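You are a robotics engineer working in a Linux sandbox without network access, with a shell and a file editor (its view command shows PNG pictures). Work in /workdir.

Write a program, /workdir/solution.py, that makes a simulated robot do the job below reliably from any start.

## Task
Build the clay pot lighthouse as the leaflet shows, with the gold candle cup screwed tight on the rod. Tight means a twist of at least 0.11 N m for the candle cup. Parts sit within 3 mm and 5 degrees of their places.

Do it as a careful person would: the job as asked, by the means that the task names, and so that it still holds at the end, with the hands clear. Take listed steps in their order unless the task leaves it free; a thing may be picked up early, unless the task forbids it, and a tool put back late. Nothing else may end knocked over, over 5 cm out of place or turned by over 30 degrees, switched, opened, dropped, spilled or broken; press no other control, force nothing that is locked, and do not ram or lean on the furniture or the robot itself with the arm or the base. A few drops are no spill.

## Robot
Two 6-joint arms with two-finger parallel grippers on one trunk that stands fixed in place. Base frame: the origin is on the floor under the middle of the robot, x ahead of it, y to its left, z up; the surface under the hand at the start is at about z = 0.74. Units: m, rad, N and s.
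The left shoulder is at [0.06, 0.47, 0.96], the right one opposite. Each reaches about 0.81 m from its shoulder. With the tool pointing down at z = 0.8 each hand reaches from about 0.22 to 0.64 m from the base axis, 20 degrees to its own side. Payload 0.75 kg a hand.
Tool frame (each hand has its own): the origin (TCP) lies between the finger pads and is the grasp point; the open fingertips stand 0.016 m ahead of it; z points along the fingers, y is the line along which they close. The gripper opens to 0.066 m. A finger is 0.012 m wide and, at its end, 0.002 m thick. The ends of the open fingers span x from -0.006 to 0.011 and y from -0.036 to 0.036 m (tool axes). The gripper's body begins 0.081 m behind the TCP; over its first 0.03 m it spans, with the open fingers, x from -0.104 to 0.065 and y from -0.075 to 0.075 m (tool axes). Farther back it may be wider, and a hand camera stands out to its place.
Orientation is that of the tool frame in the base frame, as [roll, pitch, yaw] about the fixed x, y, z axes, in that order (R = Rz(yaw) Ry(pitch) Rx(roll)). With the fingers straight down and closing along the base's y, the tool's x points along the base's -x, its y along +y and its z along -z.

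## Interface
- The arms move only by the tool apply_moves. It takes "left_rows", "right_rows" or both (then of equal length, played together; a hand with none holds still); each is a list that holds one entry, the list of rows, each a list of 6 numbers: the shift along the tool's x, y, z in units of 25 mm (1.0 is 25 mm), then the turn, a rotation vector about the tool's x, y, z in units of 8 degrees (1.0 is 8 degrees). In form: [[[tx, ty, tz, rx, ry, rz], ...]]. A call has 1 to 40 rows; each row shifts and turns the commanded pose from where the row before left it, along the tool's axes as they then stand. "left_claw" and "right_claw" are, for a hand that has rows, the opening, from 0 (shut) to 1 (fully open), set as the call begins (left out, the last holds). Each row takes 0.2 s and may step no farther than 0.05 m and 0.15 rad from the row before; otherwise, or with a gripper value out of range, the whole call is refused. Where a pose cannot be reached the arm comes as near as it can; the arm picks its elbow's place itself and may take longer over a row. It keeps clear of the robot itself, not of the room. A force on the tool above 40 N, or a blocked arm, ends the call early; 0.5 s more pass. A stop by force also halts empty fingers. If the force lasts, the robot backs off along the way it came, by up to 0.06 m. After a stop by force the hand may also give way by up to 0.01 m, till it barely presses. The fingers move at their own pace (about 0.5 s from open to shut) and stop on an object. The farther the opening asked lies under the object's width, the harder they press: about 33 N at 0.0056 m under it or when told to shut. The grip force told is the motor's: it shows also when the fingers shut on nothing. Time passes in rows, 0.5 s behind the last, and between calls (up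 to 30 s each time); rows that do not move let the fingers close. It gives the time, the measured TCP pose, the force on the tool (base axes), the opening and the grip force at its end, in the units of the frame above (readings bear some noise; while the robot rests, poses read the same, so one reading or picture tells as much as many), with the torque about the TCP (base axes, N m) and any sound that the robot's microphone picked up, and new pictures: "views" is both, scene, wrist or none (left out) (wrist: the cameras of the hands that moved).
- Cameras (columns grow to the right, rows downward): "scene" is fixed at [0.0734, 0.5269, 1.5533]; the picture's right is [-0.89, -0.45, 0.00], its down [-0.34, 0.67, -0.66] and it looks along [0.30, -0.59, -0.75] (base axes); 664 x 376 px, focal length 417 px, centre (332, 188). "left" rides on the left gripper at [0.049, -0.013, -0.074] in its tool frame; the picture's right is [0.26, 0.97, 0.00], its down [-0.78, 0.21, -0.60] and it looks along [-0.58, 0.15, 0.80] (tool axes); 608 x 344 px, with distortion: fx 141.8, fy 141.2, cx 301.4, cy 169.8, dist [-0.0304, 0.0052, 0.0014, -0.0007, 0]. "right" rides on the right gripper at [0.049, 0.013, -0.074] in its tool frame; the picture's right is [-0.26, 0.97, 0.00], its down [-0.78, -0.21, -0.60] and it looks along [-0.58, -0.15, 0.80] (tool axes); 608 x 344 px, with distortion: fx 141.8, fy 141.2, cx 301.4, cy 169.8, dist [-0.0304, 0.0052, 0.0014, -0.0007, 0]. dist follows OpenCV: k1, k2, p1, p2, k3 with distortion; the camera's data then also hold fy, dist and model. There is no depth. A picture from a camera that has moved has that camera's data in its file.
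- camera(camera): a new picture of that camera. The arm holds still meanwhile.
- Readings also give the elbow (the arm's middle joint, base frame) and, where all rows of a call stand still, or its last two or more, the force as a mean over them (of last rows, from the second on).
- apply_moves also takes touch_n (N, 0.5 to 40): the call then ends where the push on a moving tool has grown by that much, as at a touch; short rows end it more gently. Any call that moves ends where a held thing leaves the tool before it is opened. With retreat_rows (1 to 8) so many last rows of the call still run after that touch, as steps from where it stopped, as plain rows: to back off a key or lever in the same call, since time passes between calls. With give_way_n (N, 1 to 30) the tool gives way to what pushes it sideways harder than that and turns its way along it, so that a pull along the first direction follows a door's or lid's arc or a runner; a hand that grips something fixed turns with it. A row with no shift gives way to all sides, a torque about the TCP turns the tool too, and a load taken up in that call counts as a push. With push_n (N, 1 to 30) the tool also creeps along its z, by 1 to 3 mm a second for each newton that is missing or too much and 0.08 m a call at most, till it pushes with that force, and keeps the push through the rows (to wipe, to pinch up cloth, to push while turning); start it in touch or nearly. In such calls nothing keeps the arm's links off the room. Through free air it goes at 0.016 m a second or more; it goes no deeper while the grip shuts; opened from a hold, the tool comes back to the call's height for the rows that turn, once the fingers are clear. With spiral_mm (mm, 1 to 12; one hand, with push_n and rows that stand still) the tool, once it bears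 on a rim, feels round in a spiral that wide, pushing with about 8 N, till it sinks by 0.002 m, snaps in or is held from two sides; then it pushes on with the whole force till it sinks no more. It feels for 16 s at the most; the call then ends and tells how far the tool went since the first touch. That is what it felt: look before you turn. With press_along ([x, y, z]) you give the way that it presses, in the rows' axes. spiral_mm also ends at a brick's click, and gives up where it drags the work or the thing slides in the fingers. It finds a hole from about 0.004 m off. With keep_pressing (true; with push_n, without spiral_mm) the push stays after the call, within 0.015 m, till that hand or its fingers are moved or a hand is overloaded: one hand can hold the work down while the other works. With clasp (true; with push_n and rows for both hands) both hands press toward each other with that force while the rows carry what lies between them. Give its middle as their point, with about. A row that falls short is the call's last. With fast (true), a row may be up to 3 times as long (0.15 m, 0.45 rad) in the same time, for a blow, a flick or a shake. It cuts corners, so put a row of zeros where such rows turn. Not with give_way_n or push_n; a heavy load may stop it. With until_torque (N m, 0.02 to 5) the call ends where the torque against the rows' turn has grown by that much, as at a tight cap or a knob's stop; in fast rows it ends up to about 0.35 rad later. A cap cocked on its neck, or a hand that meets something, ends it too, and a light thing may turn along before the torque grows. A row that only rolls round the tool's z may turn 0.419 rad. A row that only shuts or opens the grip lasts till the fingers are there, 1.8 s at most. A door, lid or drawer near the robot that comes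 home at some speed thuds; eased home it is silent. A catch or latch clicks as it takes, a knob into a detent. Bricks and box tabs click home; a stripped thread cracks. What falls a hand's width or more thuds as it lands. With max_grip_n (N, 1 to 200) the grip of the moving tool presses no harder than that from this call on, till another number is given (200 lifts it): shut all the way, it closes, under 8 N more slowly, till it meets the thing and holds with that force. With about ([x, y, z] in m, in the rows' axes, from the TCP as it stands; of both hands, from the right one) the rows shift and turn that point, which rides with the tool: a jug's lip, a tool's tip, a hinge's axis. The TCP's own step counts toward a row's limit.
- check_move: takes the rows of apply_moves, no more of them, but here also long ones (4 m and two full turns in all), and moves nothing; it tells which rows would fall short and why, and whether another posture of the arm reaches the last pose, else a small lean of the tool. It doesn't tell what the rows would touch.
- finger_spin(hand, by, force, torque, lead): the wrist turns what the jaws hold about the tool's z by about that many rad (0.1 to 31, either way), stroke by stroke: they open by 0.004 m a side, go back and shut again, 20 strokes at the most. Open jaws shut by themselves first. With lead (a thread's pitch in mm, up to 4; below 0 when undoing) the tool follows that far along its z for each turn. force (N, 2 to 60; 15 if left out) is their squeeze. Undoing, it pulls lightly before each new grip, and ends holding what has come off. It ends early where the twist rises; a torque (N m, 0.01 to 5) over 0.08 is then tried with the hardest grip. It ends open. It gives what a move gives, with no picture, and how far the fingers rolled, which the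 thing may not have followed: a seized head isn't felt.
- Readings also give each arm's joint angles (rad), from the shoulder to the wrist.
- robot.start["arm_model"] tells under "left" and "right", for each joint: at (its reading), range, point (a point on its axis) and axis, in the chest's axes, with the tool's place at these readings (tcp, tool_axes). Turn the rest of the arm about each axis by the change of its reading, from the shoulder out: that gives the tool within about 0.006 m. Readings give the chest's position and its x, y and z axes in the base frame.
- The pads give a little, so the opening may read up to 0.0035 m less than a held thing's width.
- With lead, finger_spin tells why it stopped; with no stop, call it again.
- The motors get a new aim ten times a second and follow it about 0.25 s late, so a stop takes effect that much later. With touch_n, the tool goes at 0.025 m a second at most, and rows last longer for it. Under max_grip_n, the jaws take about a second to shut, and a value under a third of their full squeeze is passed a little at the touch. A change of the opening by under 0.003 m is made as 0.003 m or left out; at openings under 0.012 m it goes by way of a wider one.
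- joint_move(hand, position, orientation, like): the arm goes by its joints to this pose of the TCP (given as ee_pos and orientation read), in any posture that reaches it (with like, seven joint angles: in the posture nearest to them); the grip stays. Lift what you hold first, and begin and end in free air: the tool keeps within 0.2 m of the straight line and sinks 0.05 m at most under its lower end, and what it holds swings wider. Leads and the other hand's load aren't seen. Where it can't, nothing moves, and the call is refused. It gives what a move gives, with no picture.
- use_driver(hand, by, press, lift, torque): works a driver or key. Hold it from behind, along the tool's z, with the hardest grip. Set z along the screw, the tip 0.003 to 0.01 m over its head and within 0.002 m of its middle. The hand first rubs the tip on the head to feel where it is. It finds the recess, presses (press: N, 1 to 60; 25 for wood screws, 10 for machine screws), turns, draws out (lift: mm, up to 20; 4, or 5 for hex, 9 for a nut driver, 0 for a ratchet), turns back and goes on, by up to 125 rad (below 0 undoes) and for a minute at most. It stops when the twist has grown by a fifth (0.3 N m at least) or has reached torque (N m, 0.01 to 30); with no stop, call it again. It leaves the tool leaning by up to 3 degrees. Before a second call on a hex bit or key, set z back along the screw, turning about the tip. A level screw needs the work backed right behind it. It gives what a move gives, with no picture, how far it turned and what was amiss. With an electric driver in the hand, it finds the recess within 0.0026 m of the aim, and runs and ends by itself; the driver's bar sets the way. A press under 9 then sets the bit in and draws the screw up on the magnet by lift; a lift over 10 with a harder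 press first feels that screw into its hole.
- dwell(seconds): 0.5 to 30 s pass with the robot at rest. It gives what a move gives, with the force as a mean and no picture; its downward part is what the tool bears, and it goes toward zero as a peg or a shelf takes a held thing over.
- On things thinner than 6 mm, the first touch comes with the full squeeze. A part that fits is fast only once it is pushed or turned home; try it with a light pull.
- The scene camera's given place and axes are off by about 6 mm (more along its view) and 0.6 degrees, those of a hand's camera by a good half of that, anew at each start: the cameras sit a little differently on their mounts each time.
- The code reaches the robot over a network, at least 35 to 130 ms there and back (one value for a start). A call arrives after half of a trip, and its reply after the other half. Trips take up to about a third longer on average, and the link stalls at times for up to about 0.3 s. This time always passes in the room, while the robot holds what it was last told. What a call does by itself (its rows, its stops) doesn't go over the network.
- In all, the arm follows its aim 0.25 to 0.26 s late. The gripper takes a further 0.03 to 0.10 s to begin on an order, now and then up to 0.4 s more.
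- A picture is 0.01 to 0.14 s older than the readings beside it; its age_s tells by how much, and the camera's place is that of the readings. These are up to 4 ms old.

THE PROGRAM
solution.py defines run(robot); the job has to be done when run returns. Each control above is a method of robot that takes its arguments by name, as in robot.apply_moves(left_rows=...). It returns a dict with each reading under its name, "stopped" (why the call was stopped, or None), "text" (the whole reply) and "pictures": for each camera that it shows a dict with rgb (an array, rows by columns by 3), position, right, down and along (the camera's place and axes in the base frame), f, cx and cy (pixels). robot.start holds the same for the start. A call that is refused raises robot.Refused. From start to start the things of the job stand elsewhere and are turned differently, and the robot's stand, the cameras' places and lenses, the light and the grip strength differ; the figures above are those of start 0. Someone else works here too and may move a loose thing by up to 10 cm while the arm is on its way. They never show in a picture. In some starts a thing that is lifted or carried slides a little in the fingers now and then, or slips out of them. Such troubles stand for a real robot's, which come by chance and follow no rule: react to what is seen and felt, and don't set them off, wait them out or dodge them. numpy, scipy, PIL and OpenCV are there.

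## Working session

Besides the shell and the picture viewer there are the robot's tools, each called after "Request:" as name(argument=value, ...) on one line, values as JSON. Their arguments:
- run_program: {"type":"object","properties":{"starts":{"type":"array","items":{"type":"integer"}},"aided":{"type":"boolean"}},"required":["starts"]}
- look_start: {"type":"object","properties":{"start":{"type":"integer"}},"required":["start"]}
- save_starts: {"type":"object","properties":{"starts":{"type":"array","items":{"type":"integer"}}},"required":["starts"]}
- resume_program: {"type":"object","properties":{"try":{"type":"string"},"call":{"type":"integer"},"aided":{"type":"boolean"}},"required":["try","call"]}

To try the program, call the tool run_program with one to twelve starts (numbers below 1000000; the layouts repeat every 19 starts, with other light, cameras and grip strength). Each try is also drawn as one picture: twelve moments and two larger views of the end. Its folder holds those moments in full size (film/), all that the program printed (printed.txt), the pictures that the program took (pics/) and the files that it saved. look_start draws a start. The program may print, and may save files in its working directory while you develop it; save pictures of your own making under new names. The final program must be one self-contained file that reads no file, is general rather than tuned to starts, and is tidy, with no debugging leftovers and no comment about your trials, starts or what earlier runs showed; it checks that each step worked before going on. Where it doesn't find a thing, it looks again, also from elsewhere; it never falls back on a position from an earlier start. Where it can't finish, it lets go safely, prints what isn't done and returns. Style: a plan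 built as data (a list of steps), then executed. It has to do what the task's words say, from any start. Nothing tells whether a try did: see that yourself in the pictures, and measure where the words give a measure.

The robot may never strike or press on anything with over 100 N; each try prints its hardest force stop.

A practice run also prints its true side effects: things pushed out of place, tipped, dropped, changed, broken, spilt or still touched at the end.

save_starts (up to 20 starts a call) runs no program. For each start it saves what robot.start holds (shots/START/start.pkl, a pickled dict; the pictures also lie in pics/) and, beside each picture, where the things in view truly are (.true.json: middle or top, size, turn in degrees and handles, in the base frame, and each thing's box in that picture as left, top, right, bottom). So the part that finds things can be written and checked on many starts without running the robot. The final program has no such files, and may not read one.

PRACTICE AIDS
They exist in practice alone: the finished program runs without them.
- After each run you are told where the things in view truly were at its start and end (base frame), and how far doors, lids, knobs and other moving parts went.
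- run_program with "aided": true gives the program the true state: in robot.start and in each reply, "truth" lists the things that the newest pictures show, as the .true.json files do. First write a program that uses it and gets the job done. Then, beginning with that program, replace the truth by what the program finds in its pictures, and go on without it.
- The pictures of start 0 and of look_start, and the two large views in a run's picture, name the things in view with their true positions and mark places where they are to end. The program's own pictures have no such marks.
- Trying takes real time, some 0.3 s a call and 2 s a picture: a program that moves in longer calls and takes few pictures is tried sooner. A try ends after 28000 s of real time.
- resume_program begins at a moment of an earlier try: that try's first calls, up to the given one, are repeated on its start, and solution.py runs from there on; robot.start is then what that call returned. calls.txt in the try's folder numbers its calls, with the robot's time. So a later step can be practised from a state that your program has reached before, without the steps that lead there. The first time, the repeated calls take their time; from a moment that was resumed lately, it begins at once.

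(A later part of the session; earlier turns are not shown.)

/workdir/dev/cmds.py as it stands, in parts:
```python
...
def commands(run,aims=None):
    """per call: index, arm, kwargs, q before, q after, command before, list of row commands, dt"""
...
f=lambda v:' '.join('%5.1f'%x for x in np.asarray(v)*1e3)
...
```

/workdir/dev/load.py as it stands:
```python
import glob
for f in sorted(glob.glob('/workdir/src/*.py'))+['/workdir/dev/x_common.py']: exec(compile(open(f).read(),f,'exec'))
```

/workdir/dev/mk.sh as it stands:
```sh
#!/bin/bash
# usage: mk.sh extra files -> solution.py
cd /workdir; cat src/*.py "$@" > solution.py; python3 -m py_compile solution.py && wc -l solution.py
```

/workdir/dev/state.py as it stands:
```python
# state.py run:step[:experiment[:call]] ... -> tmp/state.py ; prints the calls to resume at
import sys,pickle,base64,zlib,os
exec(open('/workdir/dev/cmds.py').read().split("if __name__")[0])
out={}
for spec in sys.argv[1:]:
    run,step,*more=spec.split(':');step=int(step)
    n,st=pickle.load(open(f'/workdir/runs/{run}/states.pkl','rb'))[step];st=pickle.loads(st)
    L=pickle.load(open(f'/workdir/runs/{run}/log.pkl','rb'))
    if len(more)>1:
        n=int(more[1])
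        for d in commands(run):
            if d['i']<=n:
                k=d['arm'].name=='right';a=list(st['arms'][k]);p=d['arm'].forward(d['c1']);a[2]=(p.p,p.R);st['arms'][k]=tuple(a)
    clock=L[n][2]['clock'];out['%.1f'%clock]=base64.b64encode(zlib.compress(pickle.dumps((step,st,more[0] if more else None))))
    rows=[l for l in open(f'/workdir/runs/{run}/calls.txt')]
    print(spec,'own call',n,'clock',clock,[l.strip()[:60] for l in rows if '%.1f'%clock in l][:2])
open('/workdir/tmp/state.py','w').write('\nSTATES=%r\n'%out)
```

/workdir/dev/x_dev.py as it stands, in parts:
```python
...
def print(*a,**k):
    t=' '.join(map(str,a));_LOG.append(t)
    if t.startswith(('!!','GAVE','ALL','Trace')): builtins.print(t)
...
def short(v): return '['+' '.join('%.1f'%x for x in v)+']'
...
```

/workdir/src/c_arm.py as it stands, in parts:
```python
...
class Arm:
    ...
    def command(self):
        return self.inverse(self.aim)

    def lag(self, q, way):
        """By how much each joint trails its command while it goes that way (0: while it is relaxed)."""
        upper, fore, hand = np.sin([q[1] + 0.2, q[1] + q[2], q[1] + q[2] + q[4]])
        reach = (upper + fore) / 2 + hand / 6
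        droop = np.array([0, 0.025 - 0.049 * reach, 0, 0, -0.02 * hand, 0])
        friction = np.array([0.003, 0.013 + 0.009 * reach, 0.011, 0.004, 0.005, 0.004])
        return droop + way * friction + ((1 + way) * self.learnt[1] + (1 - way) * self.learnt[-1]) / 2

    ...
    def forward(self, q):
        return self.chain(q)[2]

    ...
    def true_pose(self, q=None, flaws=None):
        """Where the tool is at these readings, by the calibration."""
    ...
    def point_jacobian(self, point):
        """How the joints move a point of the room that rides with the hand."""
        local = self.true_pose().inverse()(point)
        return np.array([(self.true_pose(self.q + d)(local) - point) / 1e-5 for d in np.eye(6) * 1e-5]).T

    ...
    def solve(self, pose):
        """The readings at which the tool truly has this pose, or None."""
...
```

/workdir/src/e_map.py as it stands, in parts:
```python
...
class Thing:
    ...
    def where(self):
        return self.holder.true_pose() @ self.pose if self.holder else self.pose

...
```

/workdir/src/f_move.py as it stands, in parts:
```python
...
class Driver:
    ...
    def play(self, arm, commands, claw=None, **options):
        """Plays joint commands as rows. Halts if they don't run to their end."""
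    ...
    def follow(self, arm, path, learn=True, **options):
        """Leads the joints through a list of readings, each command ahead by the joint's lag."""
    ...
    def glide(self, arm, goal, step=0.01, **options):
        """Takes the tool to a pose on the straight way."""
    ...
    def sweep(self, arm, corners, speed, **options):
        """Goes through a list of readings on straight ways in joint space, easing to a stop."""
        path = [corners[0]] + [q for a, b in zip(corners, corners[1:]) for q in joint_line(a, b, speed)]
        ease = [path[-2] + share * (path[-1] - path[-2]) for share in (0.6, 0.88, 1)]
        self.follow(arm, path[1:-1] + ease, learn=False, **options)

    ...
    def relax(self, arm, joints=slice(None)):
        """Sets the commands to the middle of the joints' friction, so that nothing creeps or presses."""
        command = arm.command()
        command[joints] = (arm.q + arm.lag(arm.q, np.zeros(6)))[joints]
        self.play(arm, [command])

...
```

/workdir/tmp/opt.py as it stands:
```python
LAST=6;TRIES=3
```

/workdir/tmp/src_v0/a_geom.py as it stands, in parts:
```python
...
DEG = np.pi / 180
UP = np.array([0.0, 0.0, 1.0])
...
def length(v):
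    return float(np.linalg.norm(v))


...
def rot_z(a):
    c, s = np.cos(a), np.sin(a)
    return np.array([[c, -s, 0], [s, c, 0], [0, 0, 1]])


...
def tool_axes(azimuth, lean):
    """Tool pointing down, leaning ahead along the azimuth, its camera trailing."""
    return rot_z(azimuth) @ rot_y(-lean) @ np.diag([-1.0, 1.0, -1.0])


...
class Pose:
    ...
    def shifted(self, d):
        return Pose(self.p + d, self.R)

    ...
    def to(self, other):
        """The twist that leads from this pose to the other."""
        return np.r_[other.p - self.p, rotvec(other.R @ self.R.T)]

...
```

```bash
cd /workdir && export OMP_NUM_THREADS=1; cat > tmp/t1.py <<'E'
exec(open('/workdir/dev/cmds.py').read().split("if __name__")[0])
for d in commands('017_start0')[2:37]:
    r=d['r'];print(d['i'],'c',f(d['c1']),'| c-j',f(d['c1']-np.delete(r['left_joint angles'],2)),'| F',r['left_contact_force'],r['left_moment'],'%.1f'%d['dt'])
E
python3 tmp/t1.py
```

```text
3 c 1083.9 726.1 820.9  35.7 1069.9  32.8 | c-j  -0.1 -18.9   1.9  -1.3 -17.1  -4.2 | F [-2.6, 4.7, -3.4] [-0.17, -0.07, 0.0] 0.7
4 c 1083.8 725.9 821.2  35.8 1069.8  32.7 | c-j  -0.2 -18.1   4.2  -1.2 -10.2  -4.3 | F [-2.3, 2.5, -2.5] [-0.15, -0.13, 0.0] 1.4
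5 c 1084.0 726.0 821.2  35.7 1069.6  32.9 | c-j  -0.0 -18.0   4.2   0.7  -5.4  -4.1 | F [1.7, -3.6, -1.1] [-0.13, -0.14, 0.03] 1.3
6 c 1084.0 725.9 821.2  37.7 1071.7  32.9 | c-j  -0.0 -18.1   1.2   0.7  -0.3  -4.1 | F [2.6, -6.7, -0.3] [-0.16, -0.14, 0.02] 1.4
7 c 1083.9 725.7 821.5  39.8 1073.6  32.7 | c-j  -0.1 -18.3   6.5  -0.2 -10.4  -2.3 | F [-2.5, 4.6, -3.0] [-0.14, -0.13, 0.01] 1.3
8 c 1083.9 725.9 821.3  41.8 1075.6  32.7 | c-j  -0.1 -18.1   8.3   1.8 -13.4  -2.3 | F [-1.1, 1.9, -1.7] [-0.16, -0.14, -0.01] 1.4
9 c 1083.9 725.8 821.3  33.7 1067.7  32.8 | c-j  -0.1 -18.2   8.3   2.7 -16.3  -4.2 | F [-2.7, 4.5, -1.9] [-0.16, -0.14, 0.04] 1.3
10 c 1083.9 726.2 820.5  31.7 1066.2  32.9 | c-j  -0.1 -17.8   7.5  -5.3 -12.8   2.9 | F [0.2, 0.9, -1.7] [-0.17, -0.08, 0.02] 1.4
11 c 1083.9 726.2 820.7  29.7 1063.8  32.8 | c-j  -0.1 -17.8   7.7  -1.3 -13.2   2.8 | F [0.1, 1.2, -2.3] [-0.14, -0.15, 0.03] 1.3
12 c 1084.0 726.2 820.6  35.7 1070.1  32.9 | c-j  -0.0 -17.8   1.6  -8.3  -9.9   2.9 | F [-0.2, 0.2, -2.1] [-0.13, -0.14, 0.03] 1.3
13 c 1083.9 726.3 820.4  38.7 1073.1  32.8 | c-j  -0.1 -17.7   3.4   0.7 -13.9   1.8 | F [-4.0, 7.6, -3.4] [-0.14, -0.12, 0.01] 1.4
14 c 1084.0 726.1 821.0  32.7 1066.7  32.9 | c-j  -0.0 -17.9   4.0  -2.3  -5.3   1.9 | F [5.5, -9.6, 1.1] [-0.04, -0.08, 0.0] 1.4
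15 c 1083.9 725.9 821.2  35.7 1069.7  32.8 | c-j  -0.1 -18.1  -2.8  -1.3  -2.3  -0.2 | F [5.0, -10.4, 2.4] [0.02, -0.06, -0.01] 1.8
16 c 1084.0 726.4 820.3  35.7 1070.1  32.9 | c-j  -0.0 -17.6  -5.7  -2.3  -6.9  -2.1 | F [-1.5, 4.2, -3.5] [-0.15, -0.12, 0.02] 1.7
17 c 1084.0 726.2 820.5  37.7 1072.2  32.9 | c-j  -0.0 -15.8  -3.5  -6.3  -7.8  -0.1 | F [-2.3, 4.4, -3.2] [-0.11, -0.15, 0.03] 1.8
18 c 1084.0 726.2 820.7  39.6 1074.0  32.9 | c-j   0.0 -15.8  -3.3  -0.4  -1.0  -0.1 | F [3.2, -7.3, 0.5] [-0.16, -0.15, 0.02] 1.7
19 c 1083.8 726.2 820.7  41.7 1076.0  32.7 | c-j  -0.2 -15.8  -3.3  -0.3  -4.0  -0.3 | F [0.6, -0.4, -2.0] [-0.11, -0.13, -0.01] 1.9
20 c 1083.9 726.2 820.6  33.7 1068.1  32.8 | c-j  -0.1 -15.8  -1.4  -1.3  -8.9  -2.2 | F [-1.4, 3.7, -3.8] [-0.15, -0.17, -0.02] 1.8
21 c 1083.9 725.9 821.1  31.7 1065.8  32.8 | c-j  -0.1 -16.1   6.1  -1.3  -9.2  -2.2 | F [-1.3, 0.3, -1.7] [-0.11, -0.14, 0.02] 1.7
22 c 1084.0 726.4 820.4  29.6 1064.0  33.0 | c-j   0.0 -15.6  10.4  -5.4  -6.0  -2.0 | F [3.2, -5.4, 0.7] [-0.15, -0.1, 0.03] 1.8
23 c 1083.9 726.0 821.2  35.8 1069.6  32.8 | c-j  -0.1 -16.0  15.2  -6.2 -10.4  -2.2 | F [2.9, -5.1, 0.7] [-0.15, -0.16, 0.0] 1.7
24 c 1084.0 725.8 821.4  38.7 1072.7  32.8 | c-j  -0.0 -16.2   6.4  -1.3  -7.3  -0.2 | F [3.1, -5.4, 0.6] [-0.07, -0.12, 0.01] 1.8
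25 c 1083.9 725.9 821.1  32.7 1066.7  32.8 | c-j  -0.1 -16.1  -2.9  -5.3  -1.3  -0.2 | F [2.5, -5.6, -1.0] [-0.17, -0.12, 0.0] 1.7
26 c 1083.9 726.0 821.1  35.8 1069.7  32.8 | c-j  -0.1 -16.0  -2.9  -6.2  -2.3  -0.2 | F [1.1, -2.2, -1.5] [-0.12, -0.15, 0.05] 1.2
27 c 1083.8 725.9 821.4  35.8 1069.6  32.7 | c-j  -0.2 -16.1  -2.6   0.8  -5.4  -0.3 | F [-0.1, 1.2, -2.2] [-0.13, -0.15, -0.04] 1.1
28 c 1083.9 726.4 820.3  37.7 1072.2  32.8 | c-j  -0.1 -15.6  -1.7   0.7  -2.8  -2.2 | F [1.0, 0.1, -1.1] [-0.06, -0.14, 0.01] 1.2
29 c 1083.9 726.4 820.3  39.7 1074.2  32.8 | c-j  -0.1 -15.6  -1.7  -2.3 -14.8  -2.2 | F [-6.0, 8.9, -4.4] [-0.13, -0.18, 0.0] 1.1
30 c 1083.9 726.1 820.7  41.7 1076.0  32.8 | c-j  -0.1 -15.9   1.7  -2.3  -3.0  -2.2 | F [1.3, -3.2, -0.8] [-0.14, -0.15, 0.01] 1.2
31 c 1083.9 726.2 820.5  33.8 1068.2  32.8 | c-j  -0.1 -15.8  15.5  -3.2 -20.8  -2.2 | F [-3.9, 6.5, -3.4] [-0.15, -0.12, 0.02] 1.1
32 c 1083.8 726.1 820.9  31.8 1065.8  32.8 | c-j  -0.2 -15.9  14.9   0.8  -9.2  -2.2 | F [3.4, -6.6, 1.4] [-0.16, -0.17, 0.03] 1.2
33 c 1084.0 725.7 821.6  29.6 1063.5  33.0 | c-j  -0.0 -16.3   9.6  -7.4  -9.5   5.0 | F [3.5, -7.8, 2.2] [-0.11, -0.12, 0.03] 1.2
34 c 1083.9 726.0 821.2  35.8 1069.6  32.8 | c-j   1.9 -16.0   8.2  -6.2  -9.4   6.8 | F [1.8, -5.4, 0.9] [-0.12, -0.11, 0.01] 1.2
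35 c 1084.0 726.0 821.2  38.7 1072.6  32.8 | c-j   2.0 -14.0  -0.8  -6.3  -4.4   2.8 | F [0.2, -1.9, -0.7] [-0.12, -0.08, 0.04] 1.3
36 c 1083.9 726.1 820.9  32.7 1066.7  32.8 | c-j   1.9 -13.9  -1.1  -4.3  -3.3   2.8 | F [4.0, -6.3, -0.1] [-0.11, -0.16, -0.02] 1.2
37 c 1084.0 725.8 821.4  35.7 1069.6  32.8 | c-j   2.0 -14.2  -2.6  -6.3 -12.4   1.8 | F [3.6, -4.0, 1.2] [0.12, 0.14, -0.02] 2.5
```

```bash
cd /workdir && export OMP_NUM_THREADS=1; cat > tmp/t1.py <<'E'
exec(open('/workdir/dev/cmds.py').read().split("if __name__")[0])
def tau(d):
    a=d['arm'];q=d['q1'];r=d['r'];P=a.forward(q)
    J=np.array([P.to(a.forward(q+e))/1e-6 for e in np.eye(6)*1e-6]).T
    return -J.T@np.r_[r[a.name+'_contact_force'],r[a.name+'_moment']]
C=commands('017_start0')[2:]
X=np.array([d['c1']-np.delete(d['r']['left_joint angles'],2) for d in C]);T=np.array([tau(d) for d in C])
for j in range(6):
    p=np.polyfit(X[:,j],T[:,j],1);print(j,'kp %.1f off %.2f'%tuple(p),'corr %.2f'%np.corrcoef(X[:,j],T[:,j])[0,1],'sd lead %.1f sd tau %.3f'%(X[:,j].std()*1e3,T[:,j].std()))
for d,x,t in list(zip(C,X,T))[:34]: print(d['i'],f(x),'|',t.round(2))
print(np.corrcoef(X.T).round(2))
E
python3 tmp/t1.py
```

```text
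0 kp 58.5 off -0.02 corr 0.25 sd lead 1.6 sd tau 0.384
1 kp 88.3 off 0.67 corr 0.40 sd lead 6.1 sd tau 1.340
2 kp 37.5 off -0.37 corr 0.13 sd lead 6.6 sd tau 1.911
3 kp 3.3 off 0.05 corr 0.09 sd lead 3.0 sd tau 0.108
4 kp 113.3 off 1.41 corr 0.51 sd lead 5.8 sd tau 1.290
5 kp -0.7 off 0.01 corr -0.08 sd lead 2.7 sd tau 0.025
3  -0.1 -18.9   1.9  -1.3 -17.1  -4.2 | [-0.1  -1.96 -2.09 -0.01 -1.09 -0.  ]
4  -0.2 -18.1   4.2  -1.2 -10.2  -4.3 | [-0.58 -1.39 -1.36 -0.09 -0.63  0.03]
5  -0.0 -18.0   4.2   0.7  -5.4  -4.1 | [-0.06 -0.56  0.43  0.04  0.77  0.01]
6  -0.0 -18.1   1.2   0.7  -0.3  -4.1 | [-0.47 -0.04  1.32 -0.1   1.42  0.01]
7  -0.1 -18.3   6.5  -0.2 -10.4  -2.3 | [-0.06 -1.7  -1.9   0.06 -1.02  0.02]
8  -0.1 -18.1   8.3   1.8 -13.4  -2.3 | [-0.08 -0.87 -0.84  0.05 -0.34  0.04]
9  -0.1 -18.2   8.3   2.7 -16.3  -4.2 | [-0.17 -0.97 -1.44  0.01 -0.89 -0.01]
10  -0.1 -17.8   7.5  -5.3 -12.8   2.9 | [ 0.4  -0.9  -0.61  0.11 -0.1  -0.02]
11  -0.1 -17.8   7.7  -1.3 -13.2   2.8 | [ 0.44 -1.28 -0.89  0.19 -0.2   0.01]
12  -0.0 -17.8   1.6  -8.3  -9.9   2.9 | [-0.03 -1.17 -0.7   0.06 -0.07  0.01]
13  -0.1 -17.7   3.4   0.7 -13.9   1.8 | [-0.03 -1.94 -2.65  0.07 -1.65  0.02]
14  -0.0 -17.9   4.0  -2.3  -5.3   1.9 | [0.3  0.67 2.4  0.11 2.11 0.03]
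15  -0.1 -18.1  -2.8  -1.3  -2.3  -0.2 | [-0.22  1.48  2.97 -0.03  2.26  0.04]
16  -0.0 -17.6  -5.7  -2.3  -6.9  -2.1 | [ 0.4  -2.03 -1.97  0.17 -0.92  0.01]
17  -0.0 -15.8  -3.5  -6.3  -7.8  -0.1 | [ 0.01 -1.85 -1.97  0.11 -1.01  0.02]
18   0.0 -15.8  -3.3  -0.4  -1.0  -0.1 | [-0.3   0.48  1.79 -0.05  1.65  0.02]
19  -0.2 -15.8  -3.3  -0.3  -4.0  -0.3 | [ 0.21 -1.13 -0.52  0.14  0.08  0.04]
20  -0.1 -15.8  -1.4  -1.3  -8.9  -2.2 | [ 0.27 -2.2  -1.97  0.19 -0.84  0.06]
21  -0.1 -16.1   6.1  -1.3  -9.2  -2.2 | [-0.64 -0.92 -0.66 -0.1  -0.16  0.02]
22   0.0 -15.6  10.4  -5.4  -6.0  -2.0 | [ 0.26  0.55  1.51  0.07  1.34 -0.01]
23  -0.1 -16.0  15.2  -6.2 -10.4  -2.2 | [0.16 0.58 1.47 0.1  1.3  0.04]
24  -0.0 -16.2   6.4  -1.3  -7.3  -0.2 | [0.19 0.44 1.42 0.11 1.27 0.03]
25  -0.1 -16.1  -2.9  -5.3  -1.3  -0.2 | [-0.23 -0.49  0.86 -0.04  1.18  0.02]
26  -0.1 -16.0  -2.9  -6.2  -2.3  -0.2 | [ 0.03 -0.81  0.01  0.08  0.46 -0.  ]
27  -0.2 -16.1  -2.6   0.8  -5.4  -0.3 | [ 0.26 -1.22 -0.88  0.17 -0.22  0.08]
28  -0.1 -15.6  -1.7   0.7  -2.8  -2.2 | [ 0.61 -0.59 -0.25  0.27  0.08  0.04]
29  -0.1 -15.6  -1.7  -2.3 -14.8  -2.2 | [-0.8  -2.54 -3.39 -0.07 -2.1   0.05]
30  -0.1 -15.9   1.7  -2.3  -3.0  -2.2 | [-0.19 -0.35  0.47  0.01  0.72  0.03]
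31  -0.1 -15.8  15.5  -3.2 -20.8  -2.2 | [-0.29 -1.9  -2.43 -0.01 -1.47  0.01]
32  -0.2 -15.9  14.9   0.8  -9.2  -2.2 | [0.01 1.01 2.01 0.05 1.65 0.02]
33  -0.0 -16.3   9.6  -7.4  -9.5   5.0 | [-0.28  1.46  2.47 -0.06  1.85  0.01]
34   1.9 -16.0   8.2  -6.2  -9.4   6.8 | [-0.56  0.67  1.47 -0.13  1.22  0.02]
35   2.0 -14.0  -0.8  -6.3  -4.4   2.8 | [-0.41 -0.32  0.17 -0.11  0.38 -0.02]
36   1.9 -13.9  -1.1  -4.3  -3.3   2.8 | [0.4  0.04 1.41 0.19 1.46 0.07]
[[ 1.    0.58  0.23 -0.37 -0.12  0.43]
 [ 0.58  1.    0.24 -0.12 -0.01  0.08]
 [ 0.23  0.24  1.    0.03 -0.53 -0.04]
 [-0.37 -0.12  0.03  1.    0.35 -0.58]
 [-0.12 -0.01 -0.53  0.35  1.   -0.1 ]
 [ 0.43  0.08 -0.04 -0.58 -0.1   1.  ]]
```

```bash
cd /workdir && export OMP_NUM_THREADS=1; cat > dev/x_exp.py <<'E'

def exp_trim(b):
    arm=b.arms[0];D=b.driver
    D.follow(arm,[arm.solve(arm.true_pose().shifted([0,0,z])) for z in (.01,.02,.03,.04,.05,.06)],learn=False)
    for posture in range(2):
        if posture:
            D.sweep(arm,[arm.q,arm.solve(Pose(np.array([0.33,0.05,1.0]),tool_axes(-1.0,10*DEG)))],0.07)
        for j in (4,3,2,0):
            D.relax(arm);c=arm.command();print('joint',j,'q',short(arm.q*1e3));j0=np.delete(arm.joints,2);p0=arm.forward(arm.q).p
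            step={4:2,3:1.5,2:2.5,0:1}[j]
            for k in list(range(1,13))+list(range(11,-9,-1)):
                D.play(arm,[c+np.eye(6)[j]*k*step*1e-3])
                print('%5.1f'%(k*step),short((np.delete(arm.joints,2)-j0)*1e3),short((arm.forward(arm.q).p-p0)*1e3))
E
dev/mk.sh dev/x_common.py tmp/opt.py tmp/state.py dev/x_dev.py dev/x_exp.py
```

```text
2040 solution.py
```

Request:
resume_program(try="016_start0", call=88, aided=false)

```text
start 0: the program ran to its end; ended at 338 s after 266 calls; force stops 0; side effects: tower large is still touched; picture: runs/018_start0/film.png
truly, at the start (base frame, m): lighthouse base middle [0.48, -0.008, 0.83], turned -90.0 degrees; large red pot middle [0.46, 0.223, 0.777], turned -122.0 degrees; medium white pot middle [0.347, -0.324, 0.764], turned -108.0 degrees; small blue pot middle [0.595, 0.239, 0.769], turned -84.0 degrees; gallery saucer middle [0.563, -0.274, 0.754], turned 21.0 degrees; battery candle middle [0.361, -0.005, 0.765], turned 52.0 degrees; lantern tube middle [0.361, 0.087, 0.779], turned 3.0 degrees; lighthouse roof middle [0.443, -0.208, 0.77], turned 10.0 degrees; candle cup middle [0.441, 0.329, 0.751], turned -174.0 degrees; lighthouse project board middle [0.56, -0.008, 0.744], turned -90.0 degrees
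truly, at the end (base frame, m): lighthouse base middle [0.352, -0.106, 0.83], turned -60.0 degrees; large red pot middle [0.333, 0.051, 0.971], turned 163.0 degrees; medium white pot middle [0.347, -0.324, 0.764], turned -108.0 degrees; small blue pot middle [0.595, 0.239, 0.769], turned -84.0 degrees; gallery saucer middle [0.563, -0.274, 0.754], turned 21.0 degrees; battery candle middle [0.361, -0.005, 0.765], turned 52.0 degrees; lantern tube middle [0.361, 0.087, 0.779], turned 3.0 degrees; lighthouse roof middle [0.443, -0.208, 0.77], turned 10.0 degrees; candle cup middle [0.441, 0.329, 0.751], turned -174.0 degrees; lighthouse project board middle [0.56, -0.008, 0.744], turned -90.0 degrees; teal t-shirt middle [0.528, -0.539, 0.772], its own corners (two of the hem, then the upper outer ends) [[0.503, -0.566, 0.741], [0.513, -0.507, 0.741], [0.498, -0.448, 0.741], [0.572, -0.583, 0.741]], the middle of its top edge [0.543, -0.515, 0.801], 19% lying open; lighthouse leaflet middle [0.734, -0.008, 0.882], turned -90.0 degrees
```

```bash
cd /workdir && python3 - <<'E'
import re,numpy as np
np.set_printoptions(precision=0,suppress=True,linewidth=250)
R=[]
for l in open('runs/018_start0/dev.txt'):
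    if l.startswith('joint'): R.append((l.strip(),[]))
    elif '[' in l and '#' not in l: R[-1][1].append([float(x) for x in re.findall(r'-?[\d.]+',l)])
g=lambda v:' '.join('%3d'%round(x) for x in v)
for k,v in R:
    v=np.array(v);j=int(k.split()[1]);print(k);print('  c ',g(v[:,0]));print('  q ',g(v[:,1+j]))
    for o in range(5):
        if o!=j and abs(v[:,1+o]).max()>2.5: print(f'  j{o}',g(v[:,1+o]))
E
```

```text
joint 4 q [1083.0 747.7 772.4 33.0 1132.1 42.0]
  c    2   4   6   8  10  12  14  16  18  20  22  24  22  20  18  16  14  12  10   8   6   4   2   0  -2  -4  -6  -8 -10 -12 -14 -16
  q    0   0  -4  -2   0   0   0  19  19  10  10  17  19  19  19  17  10  10   7   7   7   7   7   7   7   5   0  -4  -6  -9  -9  -9
  j2  -2  -2   0   0   0   0   0  -9  -9   4   4   4   2   2  -3  -3  -2  -2  -2  -3  -3  -3  -5  -5  -9  -9  -9  -9  -9  -9  -9  -9
joint 3 q [1084.5 746.8 761.8 32.2 1124.7 42.8]
  c    2   3   4   6   8   9  10  12  14  15  16  18  16  15  14  12  10   9   8   6   4   3   2   0  -2  -3  -4  -6  -8  -9 -10 -12
  q    0   0   5   7   7   7   7   7   7  14  14  14  14  14  14  16  16   9   9   9   9   9   9   2   2   2   2   2  -2  -2  -2  -7
  j2  -2  -2  -2  -2   0   0   0   0   0   1   5   5   5   5   5   3   3  -2  -4  -4  -4  -4  -6  -6  -6  -6  -6  -6   3   3   5   3
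  j4   2   2   2  -2  -2  -2  -2  -2  -2  -5  -7  -7  -7  -7  -7  -7  -7   3   2   2   2   2   2   3   3   3   3   3  -9  -9  -9  -5
joint 2 q [1085.0 742.8 767.1 25.6 1118.7 43.3]
  c    2   5   8  10  12  15  18  20  22  25  28  30  28  25  22  20  18  15  12  10   8   5   2   0  -2  -5  -8 -10 -12 -15 -18 -20
  q    0   2   5   5  11  11   9  18  26  26  26  33  33  25  21  21  14  12   7   7   7  -2  -2  -2  -7 -12 -24 -28 -26 -22 -22 -24
  j4   0  -5  -7  -7 -11 -11   2  -2  -7  -7  -7  -9  -9   0   2   2   3   3   3   2   0   3   0   0   3   5  10  12   2  -2   2   2
joint 0 q [1087.4 742.5 743.3 23.9 1119.7 47.1]
  c    1   2   3   4   5   6   7   8   9  10  11  12  11  10   9   8   7   6   5   4   3   2   1   0  -1  -2  -3  -4  -5  -6  -7  -8
  q    0   0   0   0   2   4   6   7   9  11  11  11  11  11  11  11   9   9   9   9   7   6   4   2   2   0  -1  -1  -1  -1  -3  -3
  j2   2   2   2  -2  -2  -2  -2  -2  -2  -2  -2  -2   0  -2  -2  -2  -4  -4  -4  -4   0   0   0  -2  -2  -2  -2  -2  -2  -2  -2  -4
  j3   2   4   4   4   4   4   4   2   0   0   0   4   4   4   4   4   4   4   2   2   2   2   2   2   2   2   4   2   2   2   0   2
  j4  -2  -2  -2  -2  -2  -2  -2  -2  -2  -4  -4  -6  -6   0   0   1   1   1   0  -2  -4  -4  -6  -4  -6  -4  -6  -4  -4  -4   0   1
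joint 4 q [987.9 393.6 1244.6 10.9 1368.6 48.6]
  c    2   4   6   8  10  12  14  16  18  20  22  24  22  20  18  16  14  12  10   8   6   4   2   0  -2  -4  -6  -8 -10 -12 -14 -16
  q    6   6   6   6   6   6   6   7  20  20  20  20  20  20  20  20  16  16  16  16  16  16   2   2   2   2   0  -1  -1  -1  -1 -17
  j2   0  -2  -2  -2  -2  -2   0   0   0   0   0   0   0   0   0  -2  -2  -2  -2  -2  -2  -2  -2  -2  -2  -2  -2  -2  -2  -2  -3  -2
  j3   0   0   0   0   0   0   2   2   2   2   2   2   2   2   2   2   2   4   4   4   4   6   2   2   2   2   4   4   6   6   6   4
joint 3 q [986.1 390.9 1245.6 13.2 1352.2 47.0]
  c    2   3   4   6   8   9  10  12  14  15  16  18  16  15  14  12  10   9   8   6   4   3   2   0  -2  -3  -4  -6  -8  -9 -10 -12
  q    0   0  10  10  10  10  10  10  10  21  21  21  21  21  21  19  19  19  19  16  16  12  12   9   7   7   3   3   0  -2  -2  -5
  j4   0   0  -1  -1  -1  -3  -3  -3  -3  -3  -1  -1   2   2   2  -1  -3  -5  -7  -7  -7  -7  -7  -7  -7  -7  -7  -7  -5  -5  -5  -5
joint 2 q [984.2 391.8 1242.3 12.0 1353.9 35.6]
  c    2   5   8  10  12  15  18  20  22  25  28  30  28  25  22  20  18  15  12  10   8   5   2   0  -2  -5  -8 -10 -12 -15 -18 -20
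  q    0   4   6  11  13  20  20  20  23  28  30  30  30  30  28  28  21  20  14  13  13  11   9   0  -5  -7  -7  -7  -7  -7  -8 -12
  j0   0   0   0   0  -1  -1  -3  -3  -3  -3  -3  -3  -3  -3  -3  -1  -1  -1  -1  -1  -1  -1  -1  -1  -1  -3  -3  -3  -3  -3  -3  -3
  j3   0   0   0   2   2   2   4   2   4   4   4   4   4   4   0   0   0   2   2   4   2   2   2   2   4   4   4   2   2   4   4   4
  j4  -6  -6  -6  -9  -9 -11 -11  -6  -6  -6  -7  -9  -9  -2  -4  -4   0   0   1   1   1  -4  -6  -2   1   1   1   1   1  -4  -4  -4
joint 0 q [981.7 390.3 1231.9 16.0 1347.6 37.0]
  c    1   2   3   4   5   6   7   8   9  10  11  12  11  10   9   8   7   6   5   4   3   2   1   0  -1  -2  -3  -4  -5  -6  -7  -8
  q    0   0   0   2   2   3   3   5   5   7   7   9   9   9   9   9   9   7   7   3   3   2   0   0  -2  -4  -5  -5  -5  -5  -9  -9
  j2   0  -2  -2  -2  -2   0   0   0   0   0   2   2   2   2   2   2   2   0   0   0   0  -2  -2  -2  -2  -2  -3  -3  -3  -3  -3  -3
  j3   1   1   3   3   3   3   3   3   3   5   5   5   5   5   5   5   7   7   7   7   7   7   7   7   7   8   8   8   8   8   8   8
  j4   2   4   4   4   4   4   4   4   4  -2  -3  -3  -3  -2   0   0   0   0   0   2   2   2   5   5   5   5   5   5   5   5   5   5
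```

```bash
cd /workdir && export OMP_NUM_THREADS=1; cat > tmp/t1.py <<'E'
exec(open('/workdir/dev/cmds.py').read().split("if __name__")[0])
C=commands('018_start0')
g=lambda v:' '.join('%4.1f'%(x*1e3) for x in v)
for s in (135,168,201,234):
    D=[d for d in C if s<=d['i']<s+26];a=D[0]['arm'];P0=a.forward(D[0]['c0']);Q0=a.forward(D[0]['q0']);R=rot_z(-D[0]['q0'][0])
    cm=np.array([P0.to(a.forward(d['c1'])) for d in D]);ms=np.array([Q0.to(a.forward(d['q1'])) for d in D])
    cm=np.c_[cm[:,:3]@R,cm[:,3:]@R];ms=np.c_[ms[:,:3]@R,ms[:,3:]@R]
    print(s,D[0]['c1']-D[0]['c0'],D[0]['kw'])
    for k,n in enumerate(['rad','tan','z','rx','ry']):
        if abs(cm[:,k]).max()>1e-3: print(' c',n.ljust(3),g(cm[:,k]))
        print(' m',n.ljust(3),g(ms[:,k]))
E
python3 tmp/t1.py
```

```text
135 [ 0.002  0.023 -0.007  0.004 -0.002 -0.003] {'left_rows': [[[-0.055999999999999994, -0.06799999999999999, 0.364, 0.0222021145613194, 0.0959704306844129, 0.03151267873219528]]]}
 c rad  3.0  2.6  2.2  1.8  1.4  1.0  0.6  0.2 -0.2 -0.6 -1.0 -1.4 -1.8 -1.4 -1.0 -0.6 -0.2  0.2  0.6  1.0  1.4  1.8  2.2  2.6  3.0  3.4
 m rad -0.3 -1.2 -1.4 -1.3 -1.3 -1.4 -1.4 -1.6 -1.7 -4.2 -4.2 -4.2 -4.2 -4.2 -4.2 -4.2 -4.1 -3.6 -3.5 -3.5 -3.4 -3.2 -3.0 -0.4 -0.4 -0.4
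 c tan -1.6 -1.7 -1.7 -1.6 -1.6 -1.6 -1.7 -1.7 -1.6 -1.6 -1.6 -1.7 -1.7 -1.7 -1.6 -1.6 -1.6 -1.7 -1.7 -1.6 -1.6 -1.6 -1.7 -1.7 -1.6 -1.6
 m tan -0.3 -0.4 -0.4 -0.3 -0.3 -0.4 -0.4 -0.4 -0.3 -0.2 -0.2 -0.2 -0.2 -0.2 -0.2 -0.1 -0.2 -0.5 -0.3 -0.2 -0.2 -0.4 -0.4  0.1  0.1  0.1
 c z   -8.7 -8.8 -8.8 -8.9 -9.0 -9.0 -9.1 -9.1 -9.2 -9.2 -9.3 -9.4 -9.4 -9.4 -9.3 -9.2 -9.2 -9.1 -9.1 -9.0 -9.0 -8.9 -8.8 -8.8 -8.7 -8.7
 m z   -0.7 -0.7 -0.5 -0.4 -0.4 -0.4 -0.4 -0.6 -0.7 -1.1 -0.9 -0.8 -0.8 -0.9 -0.8 -0.8 -0.6 -0.5 -0.5 -0.4 -0.4 -0.2 -0.1  0.3  0.2  0.2
 c rx  -3.0 -3.0 -3.0 -3.0 -3.0 -3.0 -3.0 -3.0 -3.0 -3.0 -3.0 -3.0 -3.0 -3.0 -3.0 -3.0 -3.0 -3.0 -3.0 -3.0 -3.0 -3.0 -3.0 -3.0 -3.0 -3.0
 m rx  -2.1 -2.3 -2.3 -2.3 -2.3 -2.3 -2.3 -2.3 -2.4 -3.1 -3.1 -3.0 -3.0 -3.0 -3.0 -3.0 -3.0 -4.8 -4.8 -4.8 -4.8 -5.8 -5.7 -3.9 -3.9 -3.9
 c ry  13.2 15.2 17.2 19.2 21.2 23.2 25.2 27.2 29.2 31.2 33.2 35.2 37.2 35.2 33.2 31.2 29.2 27.2 25.2 23.2 21.2 19.2 17.2 15.2 13.2 11.2
 m ry   1.9  6.9  6.9  6.9  6.9  6.9  6.9  6.9  7.9 20.9 20.9 18.9 18.9 18.9 18.9 18.9 18.9 16.8 15.8 15.8 15.8 15.7 13.7 -1.2 -1.2 -1.2
168 [-0.002 -0.002  0.003  0.004 -0.004 -0.003] {'left_rows': [[[-0.008, 0.011999999999999999, -0.016, 0.028647889756541162, -0.025066903536973516, -0.005013380707394703]]]}
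 m rad -0.6 -0.6 -0.5 -0.0  0.1  0.1  0.0  0.0 -0.0 -0.0 -0.2 -0.2 -0.2 -0.7 -0.6 -0.5  0.3  0.3  0.8  0.9  0.8  0.8  0.8  0.7  0.7  0.5
 c tan  0.3  0.0 -0.3 -0.6 -0.9 -1.2 -1.5 -1.7 -2.0 -2.3 -2.6 -2.9 -3.2 -2.9 -2.6 -2.3 -2.0 -1.7 -1.5 -1.2 -0.9 -0.6 -0.3  0.0  0.3  0.6
 m tan -0.1 -0.1 -0.2 -1.9 -1.9 -1.9 -1.8 -1.8 -1.9 -1.9 -3.7 -3.7 -3.7 -3.5 -3.4 -3.4 -3.1 -3.1 -3.1 -3.0 -2.4 -2.3 -1.5 -1.4 -0.8 -0.7
 m z    0.0  0.2  0.3  0.5  0.5  0.4  0.3  0.3  0.2  0.2  0.2  0.3  0.4  0.4  0.5  0.7  0.9  0.9  0.9  0.8  0.5  0.4  0.4  0.4  0.3  0.6
 c rx  -3.9 -5.4 -6.9 -8.4 -9.8 -11.4 -12.9 -14.4 -15.9 -17.3 -18.9 -20.4 -21.8 -20.4 -18.9 -17.3 -15.9 -14.4 -12.9 -11.4 -9.8 -8.4 -6.9 -5.4 -3.9 -2.4
 m rx  -0.2 -0.1 -0.1 -10.9 -11.0 -11.0 -11.0 -11.0 -12.9 -12.9 -20.9 -20.9 -20.8 -21.1 -21.0 -21.0 -19.8 -19.8 -19.6 -19.6 -15.7 -15.7 -12.7 -12.7 -8.8 -6.8
 c ry  -3.7 -3.6 -3.7 -3.7 -3.6 -3.7 -3.7 -3.6 -3.7 -3.6 -3.6 -3.6 -3.6 -3.6 -3.6 -3.6 -3.7 -3.6 -3.7 -3.7 -3.6 -3.7 -3.7 -3.6 -3.7 -3.7
 m ry   3.0  3.0  3.0  0.5  1.4  1.4  1.4  1.4  1.3  1.3  1.9  1.9 -0.1  5.9  3.9  3.9 -0.0 -0.0 -3.0 -3.0 -2.8 -2.8 -2.7 -2.7 -2.4 -2.3
201 [-0.002  0.    -0.002  0.008 -0.001 -0.004] {'left_rows': [[[-0.02, -0.023999999999999997, -0.011999999999999999, 0.05156620156177409, -0.010742958658702936, 0.002148591731740587]]]}
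 c rad  0.5 -0.1 -0.6 -1.1 -1.7 -2.2 -2.7 -3.3 -3.8 -4.4 -5.0 -5.4 -6.0 -5.4 -5.0 -4.4 -3.8 -3.3 -2.7 -2.3 -1.7 -1.1 -0.7 -0.1  0.5  0.9
 m rad -0.7  0.3 -0.5 -0.7 -1.5 -1.6 -2.6 -2.7 -3.9 -4.6 -5.9 -6.0 -5.9 -5.9 -6.7 -6.6 -6.4 -4.9 -4.8 -4.1 -3.9 -3.8 -2.5 -1.6 -0.5  0.2
 m tan -0.6 -0.7 -0.5 -0.6 -0.3  0.1 -0.2  0.3  0.3  0.5  0.5  0.5  0.4  0.3  0.4  0.9  0.4  0.5  0.2 -0.0 -0.1  0.0  0.2 -0.0  0.1  0.2
 c z    0.4 -0.4 -1.3 -2.1 -2.9 -3.8 -4.6 -5.4 -6.2 -7.1 -7.9 -8.7 -9.6 -8.7 -7.9 -7.1 -6.2 -5.4 -4.6 -3.8 -2.9 -2.1 -1.3 -0.4  0.4  1.3
 m z    0.2  0.1 -1.1 -1.5 -3.4 -3.5 -5.5 -5.6 -5.9 -7.1 -8.7 -8.9 -9.1 -9.2 -8.9 -8.6 -8.4 -6.2 -6.0 -4.2 -4.0 -3.8 -3.3 -2.6  0.6  2.1
 c rx  -7.0 -7.0 -7.0 -7.0 -6.9 -6.9 -6.9 -6.9 -6.9 -6.9 -6.9 -6.9 -6.9 -6.9 -6.9 -6.9 -6.9 -6.9 -6.9 -6.9 -6.9 -7.0 -7.0 -7.0 -7.0 -7.0
 m rx  -2.1 -1.9 -2.1 -4.0 -3.3 -3.3 -4.4 -4.4 -4.7 -4.9 -5.0 -5.0 -6.0 -6.0 -6.3 -3.2 -3.2 -2.9 -5.0 -4.7 -5.7 -4.7 -4.4 -5.2 -5.0 -4.9
 c ry  -1.8  0.7  3.2  5.7  8.2 10.7 13.2 15.7 18.2 20.7 23.2 25.7 28.2 25.7 23.2 20.7 18.2 15.7 13.2 10.7  8.2  5.7  3.2  0.7 -1.8 -4.3
 m ry   3.9 -2.1  1.9  0.8  6.9  6.9  9.8  9.8 17.8 20.8 23.8 23.8 23.8 23.8 29.8 27.9 27.9 21.9 22.8 16.8 16.8 15.8 10.8  6.8  1.8 -0.2
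234 [-0.003 -0.     0.007  0.007  0.001 -0.006] {'left_rows': [[[0.08, -0.0, 0.06799999999999999, 0.04583662361046586, 0.054430990537428205, 0.013607747634357051]]]}
 c rad -1.6 -1.6 -1.6 -1.7 -1.7 -1.6 -1.6 -1.7 -1.7 -1.7 -1.7 -1.7 -1.7 -1.7 -1.7 -1.7 -1.7 -1.7 -1.6 -1.6 -1.7 -1.7 -1.7 -1.6 -1.6 -1.6
 m rad  0.2 -0.3 -0.3 -0.3 -0.4 -0.4 -0.5 -0.5 -0.6 -0.6  0.3  0.3  0.3  0.1 -0.2 -0.4 -0.4 -0.3 -0.3 -0.4 -0.3 -0.3 -0.2 -0.8 -0.7 -0.6
 c tan -0.1 -0.6 -1.1 -1.6 -2.1 -2.6 -3.1 -3.6 -4.1 -4.6 -5.1 -5.6 -6.1 -5.6 -5.1 -4.6 -4.1 -3.6 -3.1 -2.6 -2.1 -1.6 -1.1 -0.6 -0.1  0.4
 m tan -0.0 -0.4 -0.4 -0.4 -0.6 -0.7 -2.1 -2.2 -2.6 -2.6 -3.9 -4.3 -4.5 -4.7 -4.8 -4.9 -4.9 -4.6 -4.4 -4.0 -2.9 -2.9 -1.7 -1.2 -1.2  0.2
 c z   -2.1 -2.0 -2.0 -2.0 -2.0 -2.0 -2.0 -2.1 -2.1 -2.1 -2.1 -2.1 -2.1 -2.1 -2.1 -2.1 -2.1 -2.1 -2.0 -2.0 -2.0 -2.0 -2.1 -2.0 -2.1 -2.1
 m z    0.1  0.2  0.3  0.4  0.1  0.1  0.2  0.2  0.2  0.2  0.0 -0.2 -0.3 -0.5 -0.6 -0.6 -0.4 -0.3 -0.2  0.1  0.3  0.5  0.4  0.6  0.8  0.7
 c rx  -6.2 -6.2 -6.2 -6.2 -6.1 -6.1 -6.1 -6.1 -6.1 -6.2 -6.2 -6.1 -6.1 -6.1 -6.2 -6.2 -6.1 -6.1 -6.1 -6.1 -6.1 -6.2 -6.2 -6.2 -6.2 -6.2
 m rx   0.1 -2.0 -2.0 -2.0 -2.0 -2.0 -2.0 -2.0 -2.0 -2.0 -3.9 -2.9 -2.9 -2.9 -2.9 -4.9 -4.9 -4.9 -4.9 -4.9 -4.9 -4.9 -4.9 -5.0 -5.0 -5.0
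 c ry   7.3  7.3  7.3  7.4  7.4  7.4  7.3  7.4  7.4  7.4  7.4  7.5  7.4  7.5  7.4  7.4  7.4  7.4  7.3  7.4  7.4  7.4  7.3  7.3  7.3  7.4
 m ry  -2.0  1.9  1.9  1.9  1.9  1.9  1.9  1.9  1.9  1.9 -2.1 -2.1 -2.1 -2.1 -2.1 -0.2 -0.2 -0.2 -0.2 -0.2 -0.2 -0.2 -0.2  2.8  2.8  0.8
```

```bash
cd /workdir && export OMP_NUM_THREADS=1; cat > dev/x_exp.py <<'E'

def exp_trim(b):
    arm=b.arms[0];D=b.driver;rng=np.random.default_rng(0)
    for a in b.arms: a.learnt={1:np.zeros(6),-1:np.zeros(6)}
    D.follow(arm,[arm.solve(arm.true_pose().shifted([0,0,z])) for z in (.01,.02,.03,.04,.05,.06)],learn=False)
    pt=lambda:arm.true_pose()([0,0,0.012])
    for posture in range(2):
        if posture:
            D.sweep(arm,[arm.q,arm.solve(Pose(np.array([0.33,0.05,1.0]),tool_axes(-1.0,10*DEG)))],0.07)
        home=pt();qh=arm.q
        for mode in ('wlead','wint','eint','elead','wwig','ewig'):
            D.follow(arm,[qh],learn=False);D.relax(arm);res=[]
            for t in range(8):
                goal=home+np.r_[rng.uniform(-2,2,2)*1e-3,0];errs=[];J=[3,4] if mode[0]=='w' else [0,2];last=np.zeros(2)
                for k in range(7):
                    e=(goal-pt())[:2];errs.append(length(e)*1e3)
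                    if length(e)<0.45e-3 or k==6: break
                    dq=np.linalg.solve(arm.point_jacobian(pt())[:2,J],e);c=arm.command()
                    if mode=='wlead':
                        q=arm.q.copy();q[J]+=dq;D.follow(arm,[q],learn=False);continue
                    c[J]+=dq
                    if mode=='elead':
                        s=np.sign(dq)*(abs(dq)>np.array([.4e-3,1e-3]));s=np.where(s==0,last,s);c[J]+=(s-last)*np.array([1.5e-3,2.5e-3]);last=s
                    D.play(arm,[c+np.eye(6)[5]*x for x in ((.1,-.1,.06,-.06,.03,0) if 'wig' in mode else (0,))])
                res.append(errs)
                print(posture,mode,short(errs),'z %.1f'%((pt()-home)[2]*1e3))
        for mode in ('rows3','one','slow','glide'):
            out=[]
            for t in range(5):
                D.follow(arm,[qh-np.eye(6)[1]*.015],learn=False);D.follow(arm,[qh],learn=False);D.relax(arm)
                p0=pt();way=arm.point_jacobian(p0)[:,1];c=arm.command();c[1]=arm.q[1]+arm.lag(arm.q,np.ones(6))[1];d=np.eye(6)[1]*0.007/-way[2]
                if mode=='glide': D.glide(arm,arm.true_pose().shifted([0,0,-.007]),.002,learn=False);way=-UP
                else: D.play(arm,{'rows3':[c,c+d/2,c+d],'one':[c+d],'slow':list(np.linspace(c,c+d,9))}[mode])
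                m=pt()-p0;out.append(short(np.r_[((m-way*m[2]/way[2])@rot_z(-arm.q[0]))[:2],m[2]]*1e3))
            print(posture,'dip',mode,*out)
E
dev/mk.sh dev/x_common.py tmp/opt.py tmp/state.py dev/x_dev.py dev/x_exp.py
```

```text
2062 solution.py
```

Request:
resume_program(try="016_start0", call=88, aided=true)

```text
start 0: the program ran to its end; ended at 216 s after 105 calls; force stops 0; side effects: none; picture: runs/019_start0/film.png
truly, at the start (base frame, m): lighthouse base middle [0.48, -0.008, 0.83], turned -90.0 degrees; large red pot middle [0.46, 0.223, 0.777], turned -122.0 degrees; medium white pot middle [0.347, -0.324, 0.764], turned -108.0 degrees; small blue pot middle [0.595, 0.239, 0.769], turned -84.0 degrees; gallery saucer middle [0.563, -0.274, 0.754], turned 21.0 degrees; battery candle middle [0.361, -0.005, 0.765], turned 52.0 degrees; lantern tube middle [0.361, 0.087, 0.779], turned 3.0 degrees; lighthouse roof middle [0.443, -0.208, 0.77], turned 10.0 degrees; candle cup middle [0.441, 0.329, 0.751], turned -174.0 degrees; lighthouse project board middle [0.56, -0.008, 0.744], turned -90.0 degrees
truly, at the end (base frame, m): lighthouse base middle [0.352, -0.106, 0.83], turned -60.0 degrees; large red pot middle [0.351, -0.106, 0.882], turned 157.0 degrees; medium white pot middle [0.347, -0.324, 0.764], turned -108.0 degrees; small blue pot middle [0.595, 0.239, 0.769], turned -84.0 degrees; gallery saucer middle [0.563, -0.274, 0.754], turned 21.0 degrees; battery candle middle [0.361, -0.005, 0.765], turned 52.0 degrees; lantern tube middle [0.361, 0.087, 0.779], turned 3.0 degrees; lighthouse roof middle [0.443, -0.208, 0.77], turned 10.0 degrees; candle cup middle [0.441, 0.329, 0.751], turned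 -174.0 degrees; lighthouse project board middle [0.56, -0.008, 0.744], turned -90.0 degrees; teal t-shirt middle [0.528, -0.539, 0.772], its own corners (two of the hem, then the upper outer ends) [[0.503, -0.566, 0.741], [0.513, -0.507, 0.741], [0.498, -0.448, 0.741], [0.572, -0.583, 0.741]], the middle of its top edge [0.543, -0.515, 0.801], 19% lying open; lighthouse leaflet middle [0.734, -0.008, 0.882], turned -90.0 degrees
Traceback (most recent call last):
  File "solution.py", line 2010, in run
    if exp: return globals()[exp](b)
                   ~~~~~~~~~~~~~~^^^
  File "solution.py", line 2051, in exp_trim
    D.play(arm,[c+np.eye(6)[5]*x for x in ((.1,-.1,.06,-.06,.03,0) if 'wig' in mode else (0,))])
    ~~~~~~^^^^^^^^^^^^^^^^^^^^^^^^^^^^^^^^^^^^^^^^^^^^^^^^^^^^^^^^^^^^^^^^^^^^^^^^^^^^^^^^^^^^^^
  File "solution.py", line 1065, in play
    raise Stop(trouble, arm)
<run_path>.Stop: stopped in row 1 (left hand): the held thing left the tool; the commanded pose is now the measured one
```

```bash
cd /workdir && python3 - <<'E'
import re,numpy as np,collections
R=collections.defaultdict(list)
for l in open('runs/019_start0/dev.txt'):
    if ' dip ' in l: print(l.strip())
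    elif '[' in l and '#' not in l: R[tuple(l.split()[:2])].append([float(x) for x in re.findall(r'-?[\d.]+',l[l.index('['):])])
for k,v in R.items(): print(k,'tries',[len(e)-2 for e in v],'end',[e[-2] for e in v],'rms after 1st %.2f later %.2f'%(np.sqrt(np.mean([e[1]**2 for e in v if len(e)>2])),np.sqrt(np.mean([x**2 for e in v for x in e[2:-1]]))),'z',[e[-1] for e in v])
E
```

```text
Traceback (most recent call last):
  File "<stdin>", line 5, in <module>
ValueError: could not convert string to float: '.'
```

```bash
cd /workdir && python3 - <<'E'
import re,numpy as np,collections,pickle
R=collections.defaultdict(list)
for l in open('runs/019_start0/dev.txt'):
    if l[0] in '01': R[tuple(l.split()[:2])].append([float(x) for x in re.findall(r'-?[\d.]+',l[l.index('['):])])
for k,v in R.items(): print(k,'tries',[len(e)-2 for e in v],'end',[e[-2] for e in v],'rms after 1st %.2f later %.2f'%(np.sqrt(np.mean([e[1]**2 for e in v if len(e)>2])),np.sqrt(np.mean([x**2 for e in v for x in e[2:-1]]))),'z',[e[-1] for e in v])
for run in ('017','018','019'):
    L=pickle.load(open(f'runs/{run}_start0/log.pkl','rb'))
    print(run,[(r['clock'],r['left_width']) for _,_,r in L[::len(L)//8]+L[-4:]])
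print(L[-1][2]['text'])
E
```

```text
('0', 'wlead') tries [6, 3, 4, 6, 6, 6, 3, 4] end [0.7, 0.1, 0.2, 0.5, 0.7, 0.7, 0.3, 0.3] rms after 1st 1.31 later 0.96 z [1.7, 2.1, 0.6, -0.1, 0.2, 3.6, 4.0, 2.4]
('0', 'wint') tries [3, 6, 3, 3, 1, 6, 5, 6] end [0.4, 1.6, 0.4, 0.3, 0.4, 0.9, 0.4, 0.8] rms after 1st 1.17 later 1.09 z [-1.1, 2.7, 4.1, 4.4, 2.4, 1.9, 3.3, 4.6]
('0', 'eint') tries [2, 2, 6, 6, 3, 0, 6] end [0.3, 0.4, 0.6, 1.9, 0.4, 0.4, 0.7] rms after 1st 2.12 later 1.09 z [-6.2, 5.6, -1.8, 2.3, 7.1, 7.1, -3.8]
017 [(134.4, 0.0488), (149.1, 0.0488), (167.4, 0.0488), (181.9, 0.0488), (206.2, 0.0488), (244.0, 0.0488), (295.0, 0.0488), (362.6, 0.0488), (397.1, 0.0486), (397.1, 0.0486), (398.9, 0.0486), (400.6, 0.0486), (402.4, 0.0486)]
018 [(134.4, 0.0488), (160.9, 0.0488), (185.5, 0.0488), (210.2, 0.0488), (235.1, 0.0488), (262.4, 0.0486), (287.2, 0.0486), (312.3, 0.0486), (337.0, 0.0486), (336.2, 0.0486), (337.0, 0.0486), (337.7, 0.0486), (338.5, 0.0486)]
019 [(134.4, 0.0488), (145.6, 0.0488), (155.6, 0.0488), (165.4, 0.0488), (175.3, 0.0488), (185.0, 0.0488), (194.8, 0.0488), (204.5, 0.0488), (214.4, 0.0482), (212.8, 0.0488), (213.5, 0.0488), (214.4, 0.0482), (215.7, 0.0277)]
clock: 215.7
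left_ee_pos: [0.3534, -0.1001, 0.9772]
left_orientation: [-3.07, 0.494, 2.128]
left_contact_force: [3.5, -9.3, 2.6]
left_moment: [0.18, 0.06, 0.01]
left_width: 0.0277
left_grasp_force: 0.0
left_joint angles: [1.084, 0.74, 0.0, 0.794, 0.044, 1.112, 0.04]
left_elbow: [0.1751, 0.2529, 1.1419]
right_ee_pos: [0.323, -0.2033, 0.8541]
right_orientation: [-3.11, 0.693, -1.602]
right_contact_force: [-0.5, -0.2, -0.4]
right_moment: [0.0, -0.04, 0.03]
right_width: 0.0661
right_grasp_force: 0.0
right_joint angles: [0.504, 0.162, 0.0, 2.328, 1.234, 0.6, -2.07]
right_elbow: [0.154, -0.418, 1.2461]
left joints allow a turn about the tool's z of: [2.967, -2.967]
chest position: [-0.0001, 0.0001, 0.9601]
chest axes: [[1.0, 0.0, 0.0], [0.0, 1.0, 0.0], [0.0, 0.0, 1.0]]
stops so far: 1, the hardest at 40 N
stopped in row 1 (left hand): the held thing left the tool; the commanded pose is now the measured one
```

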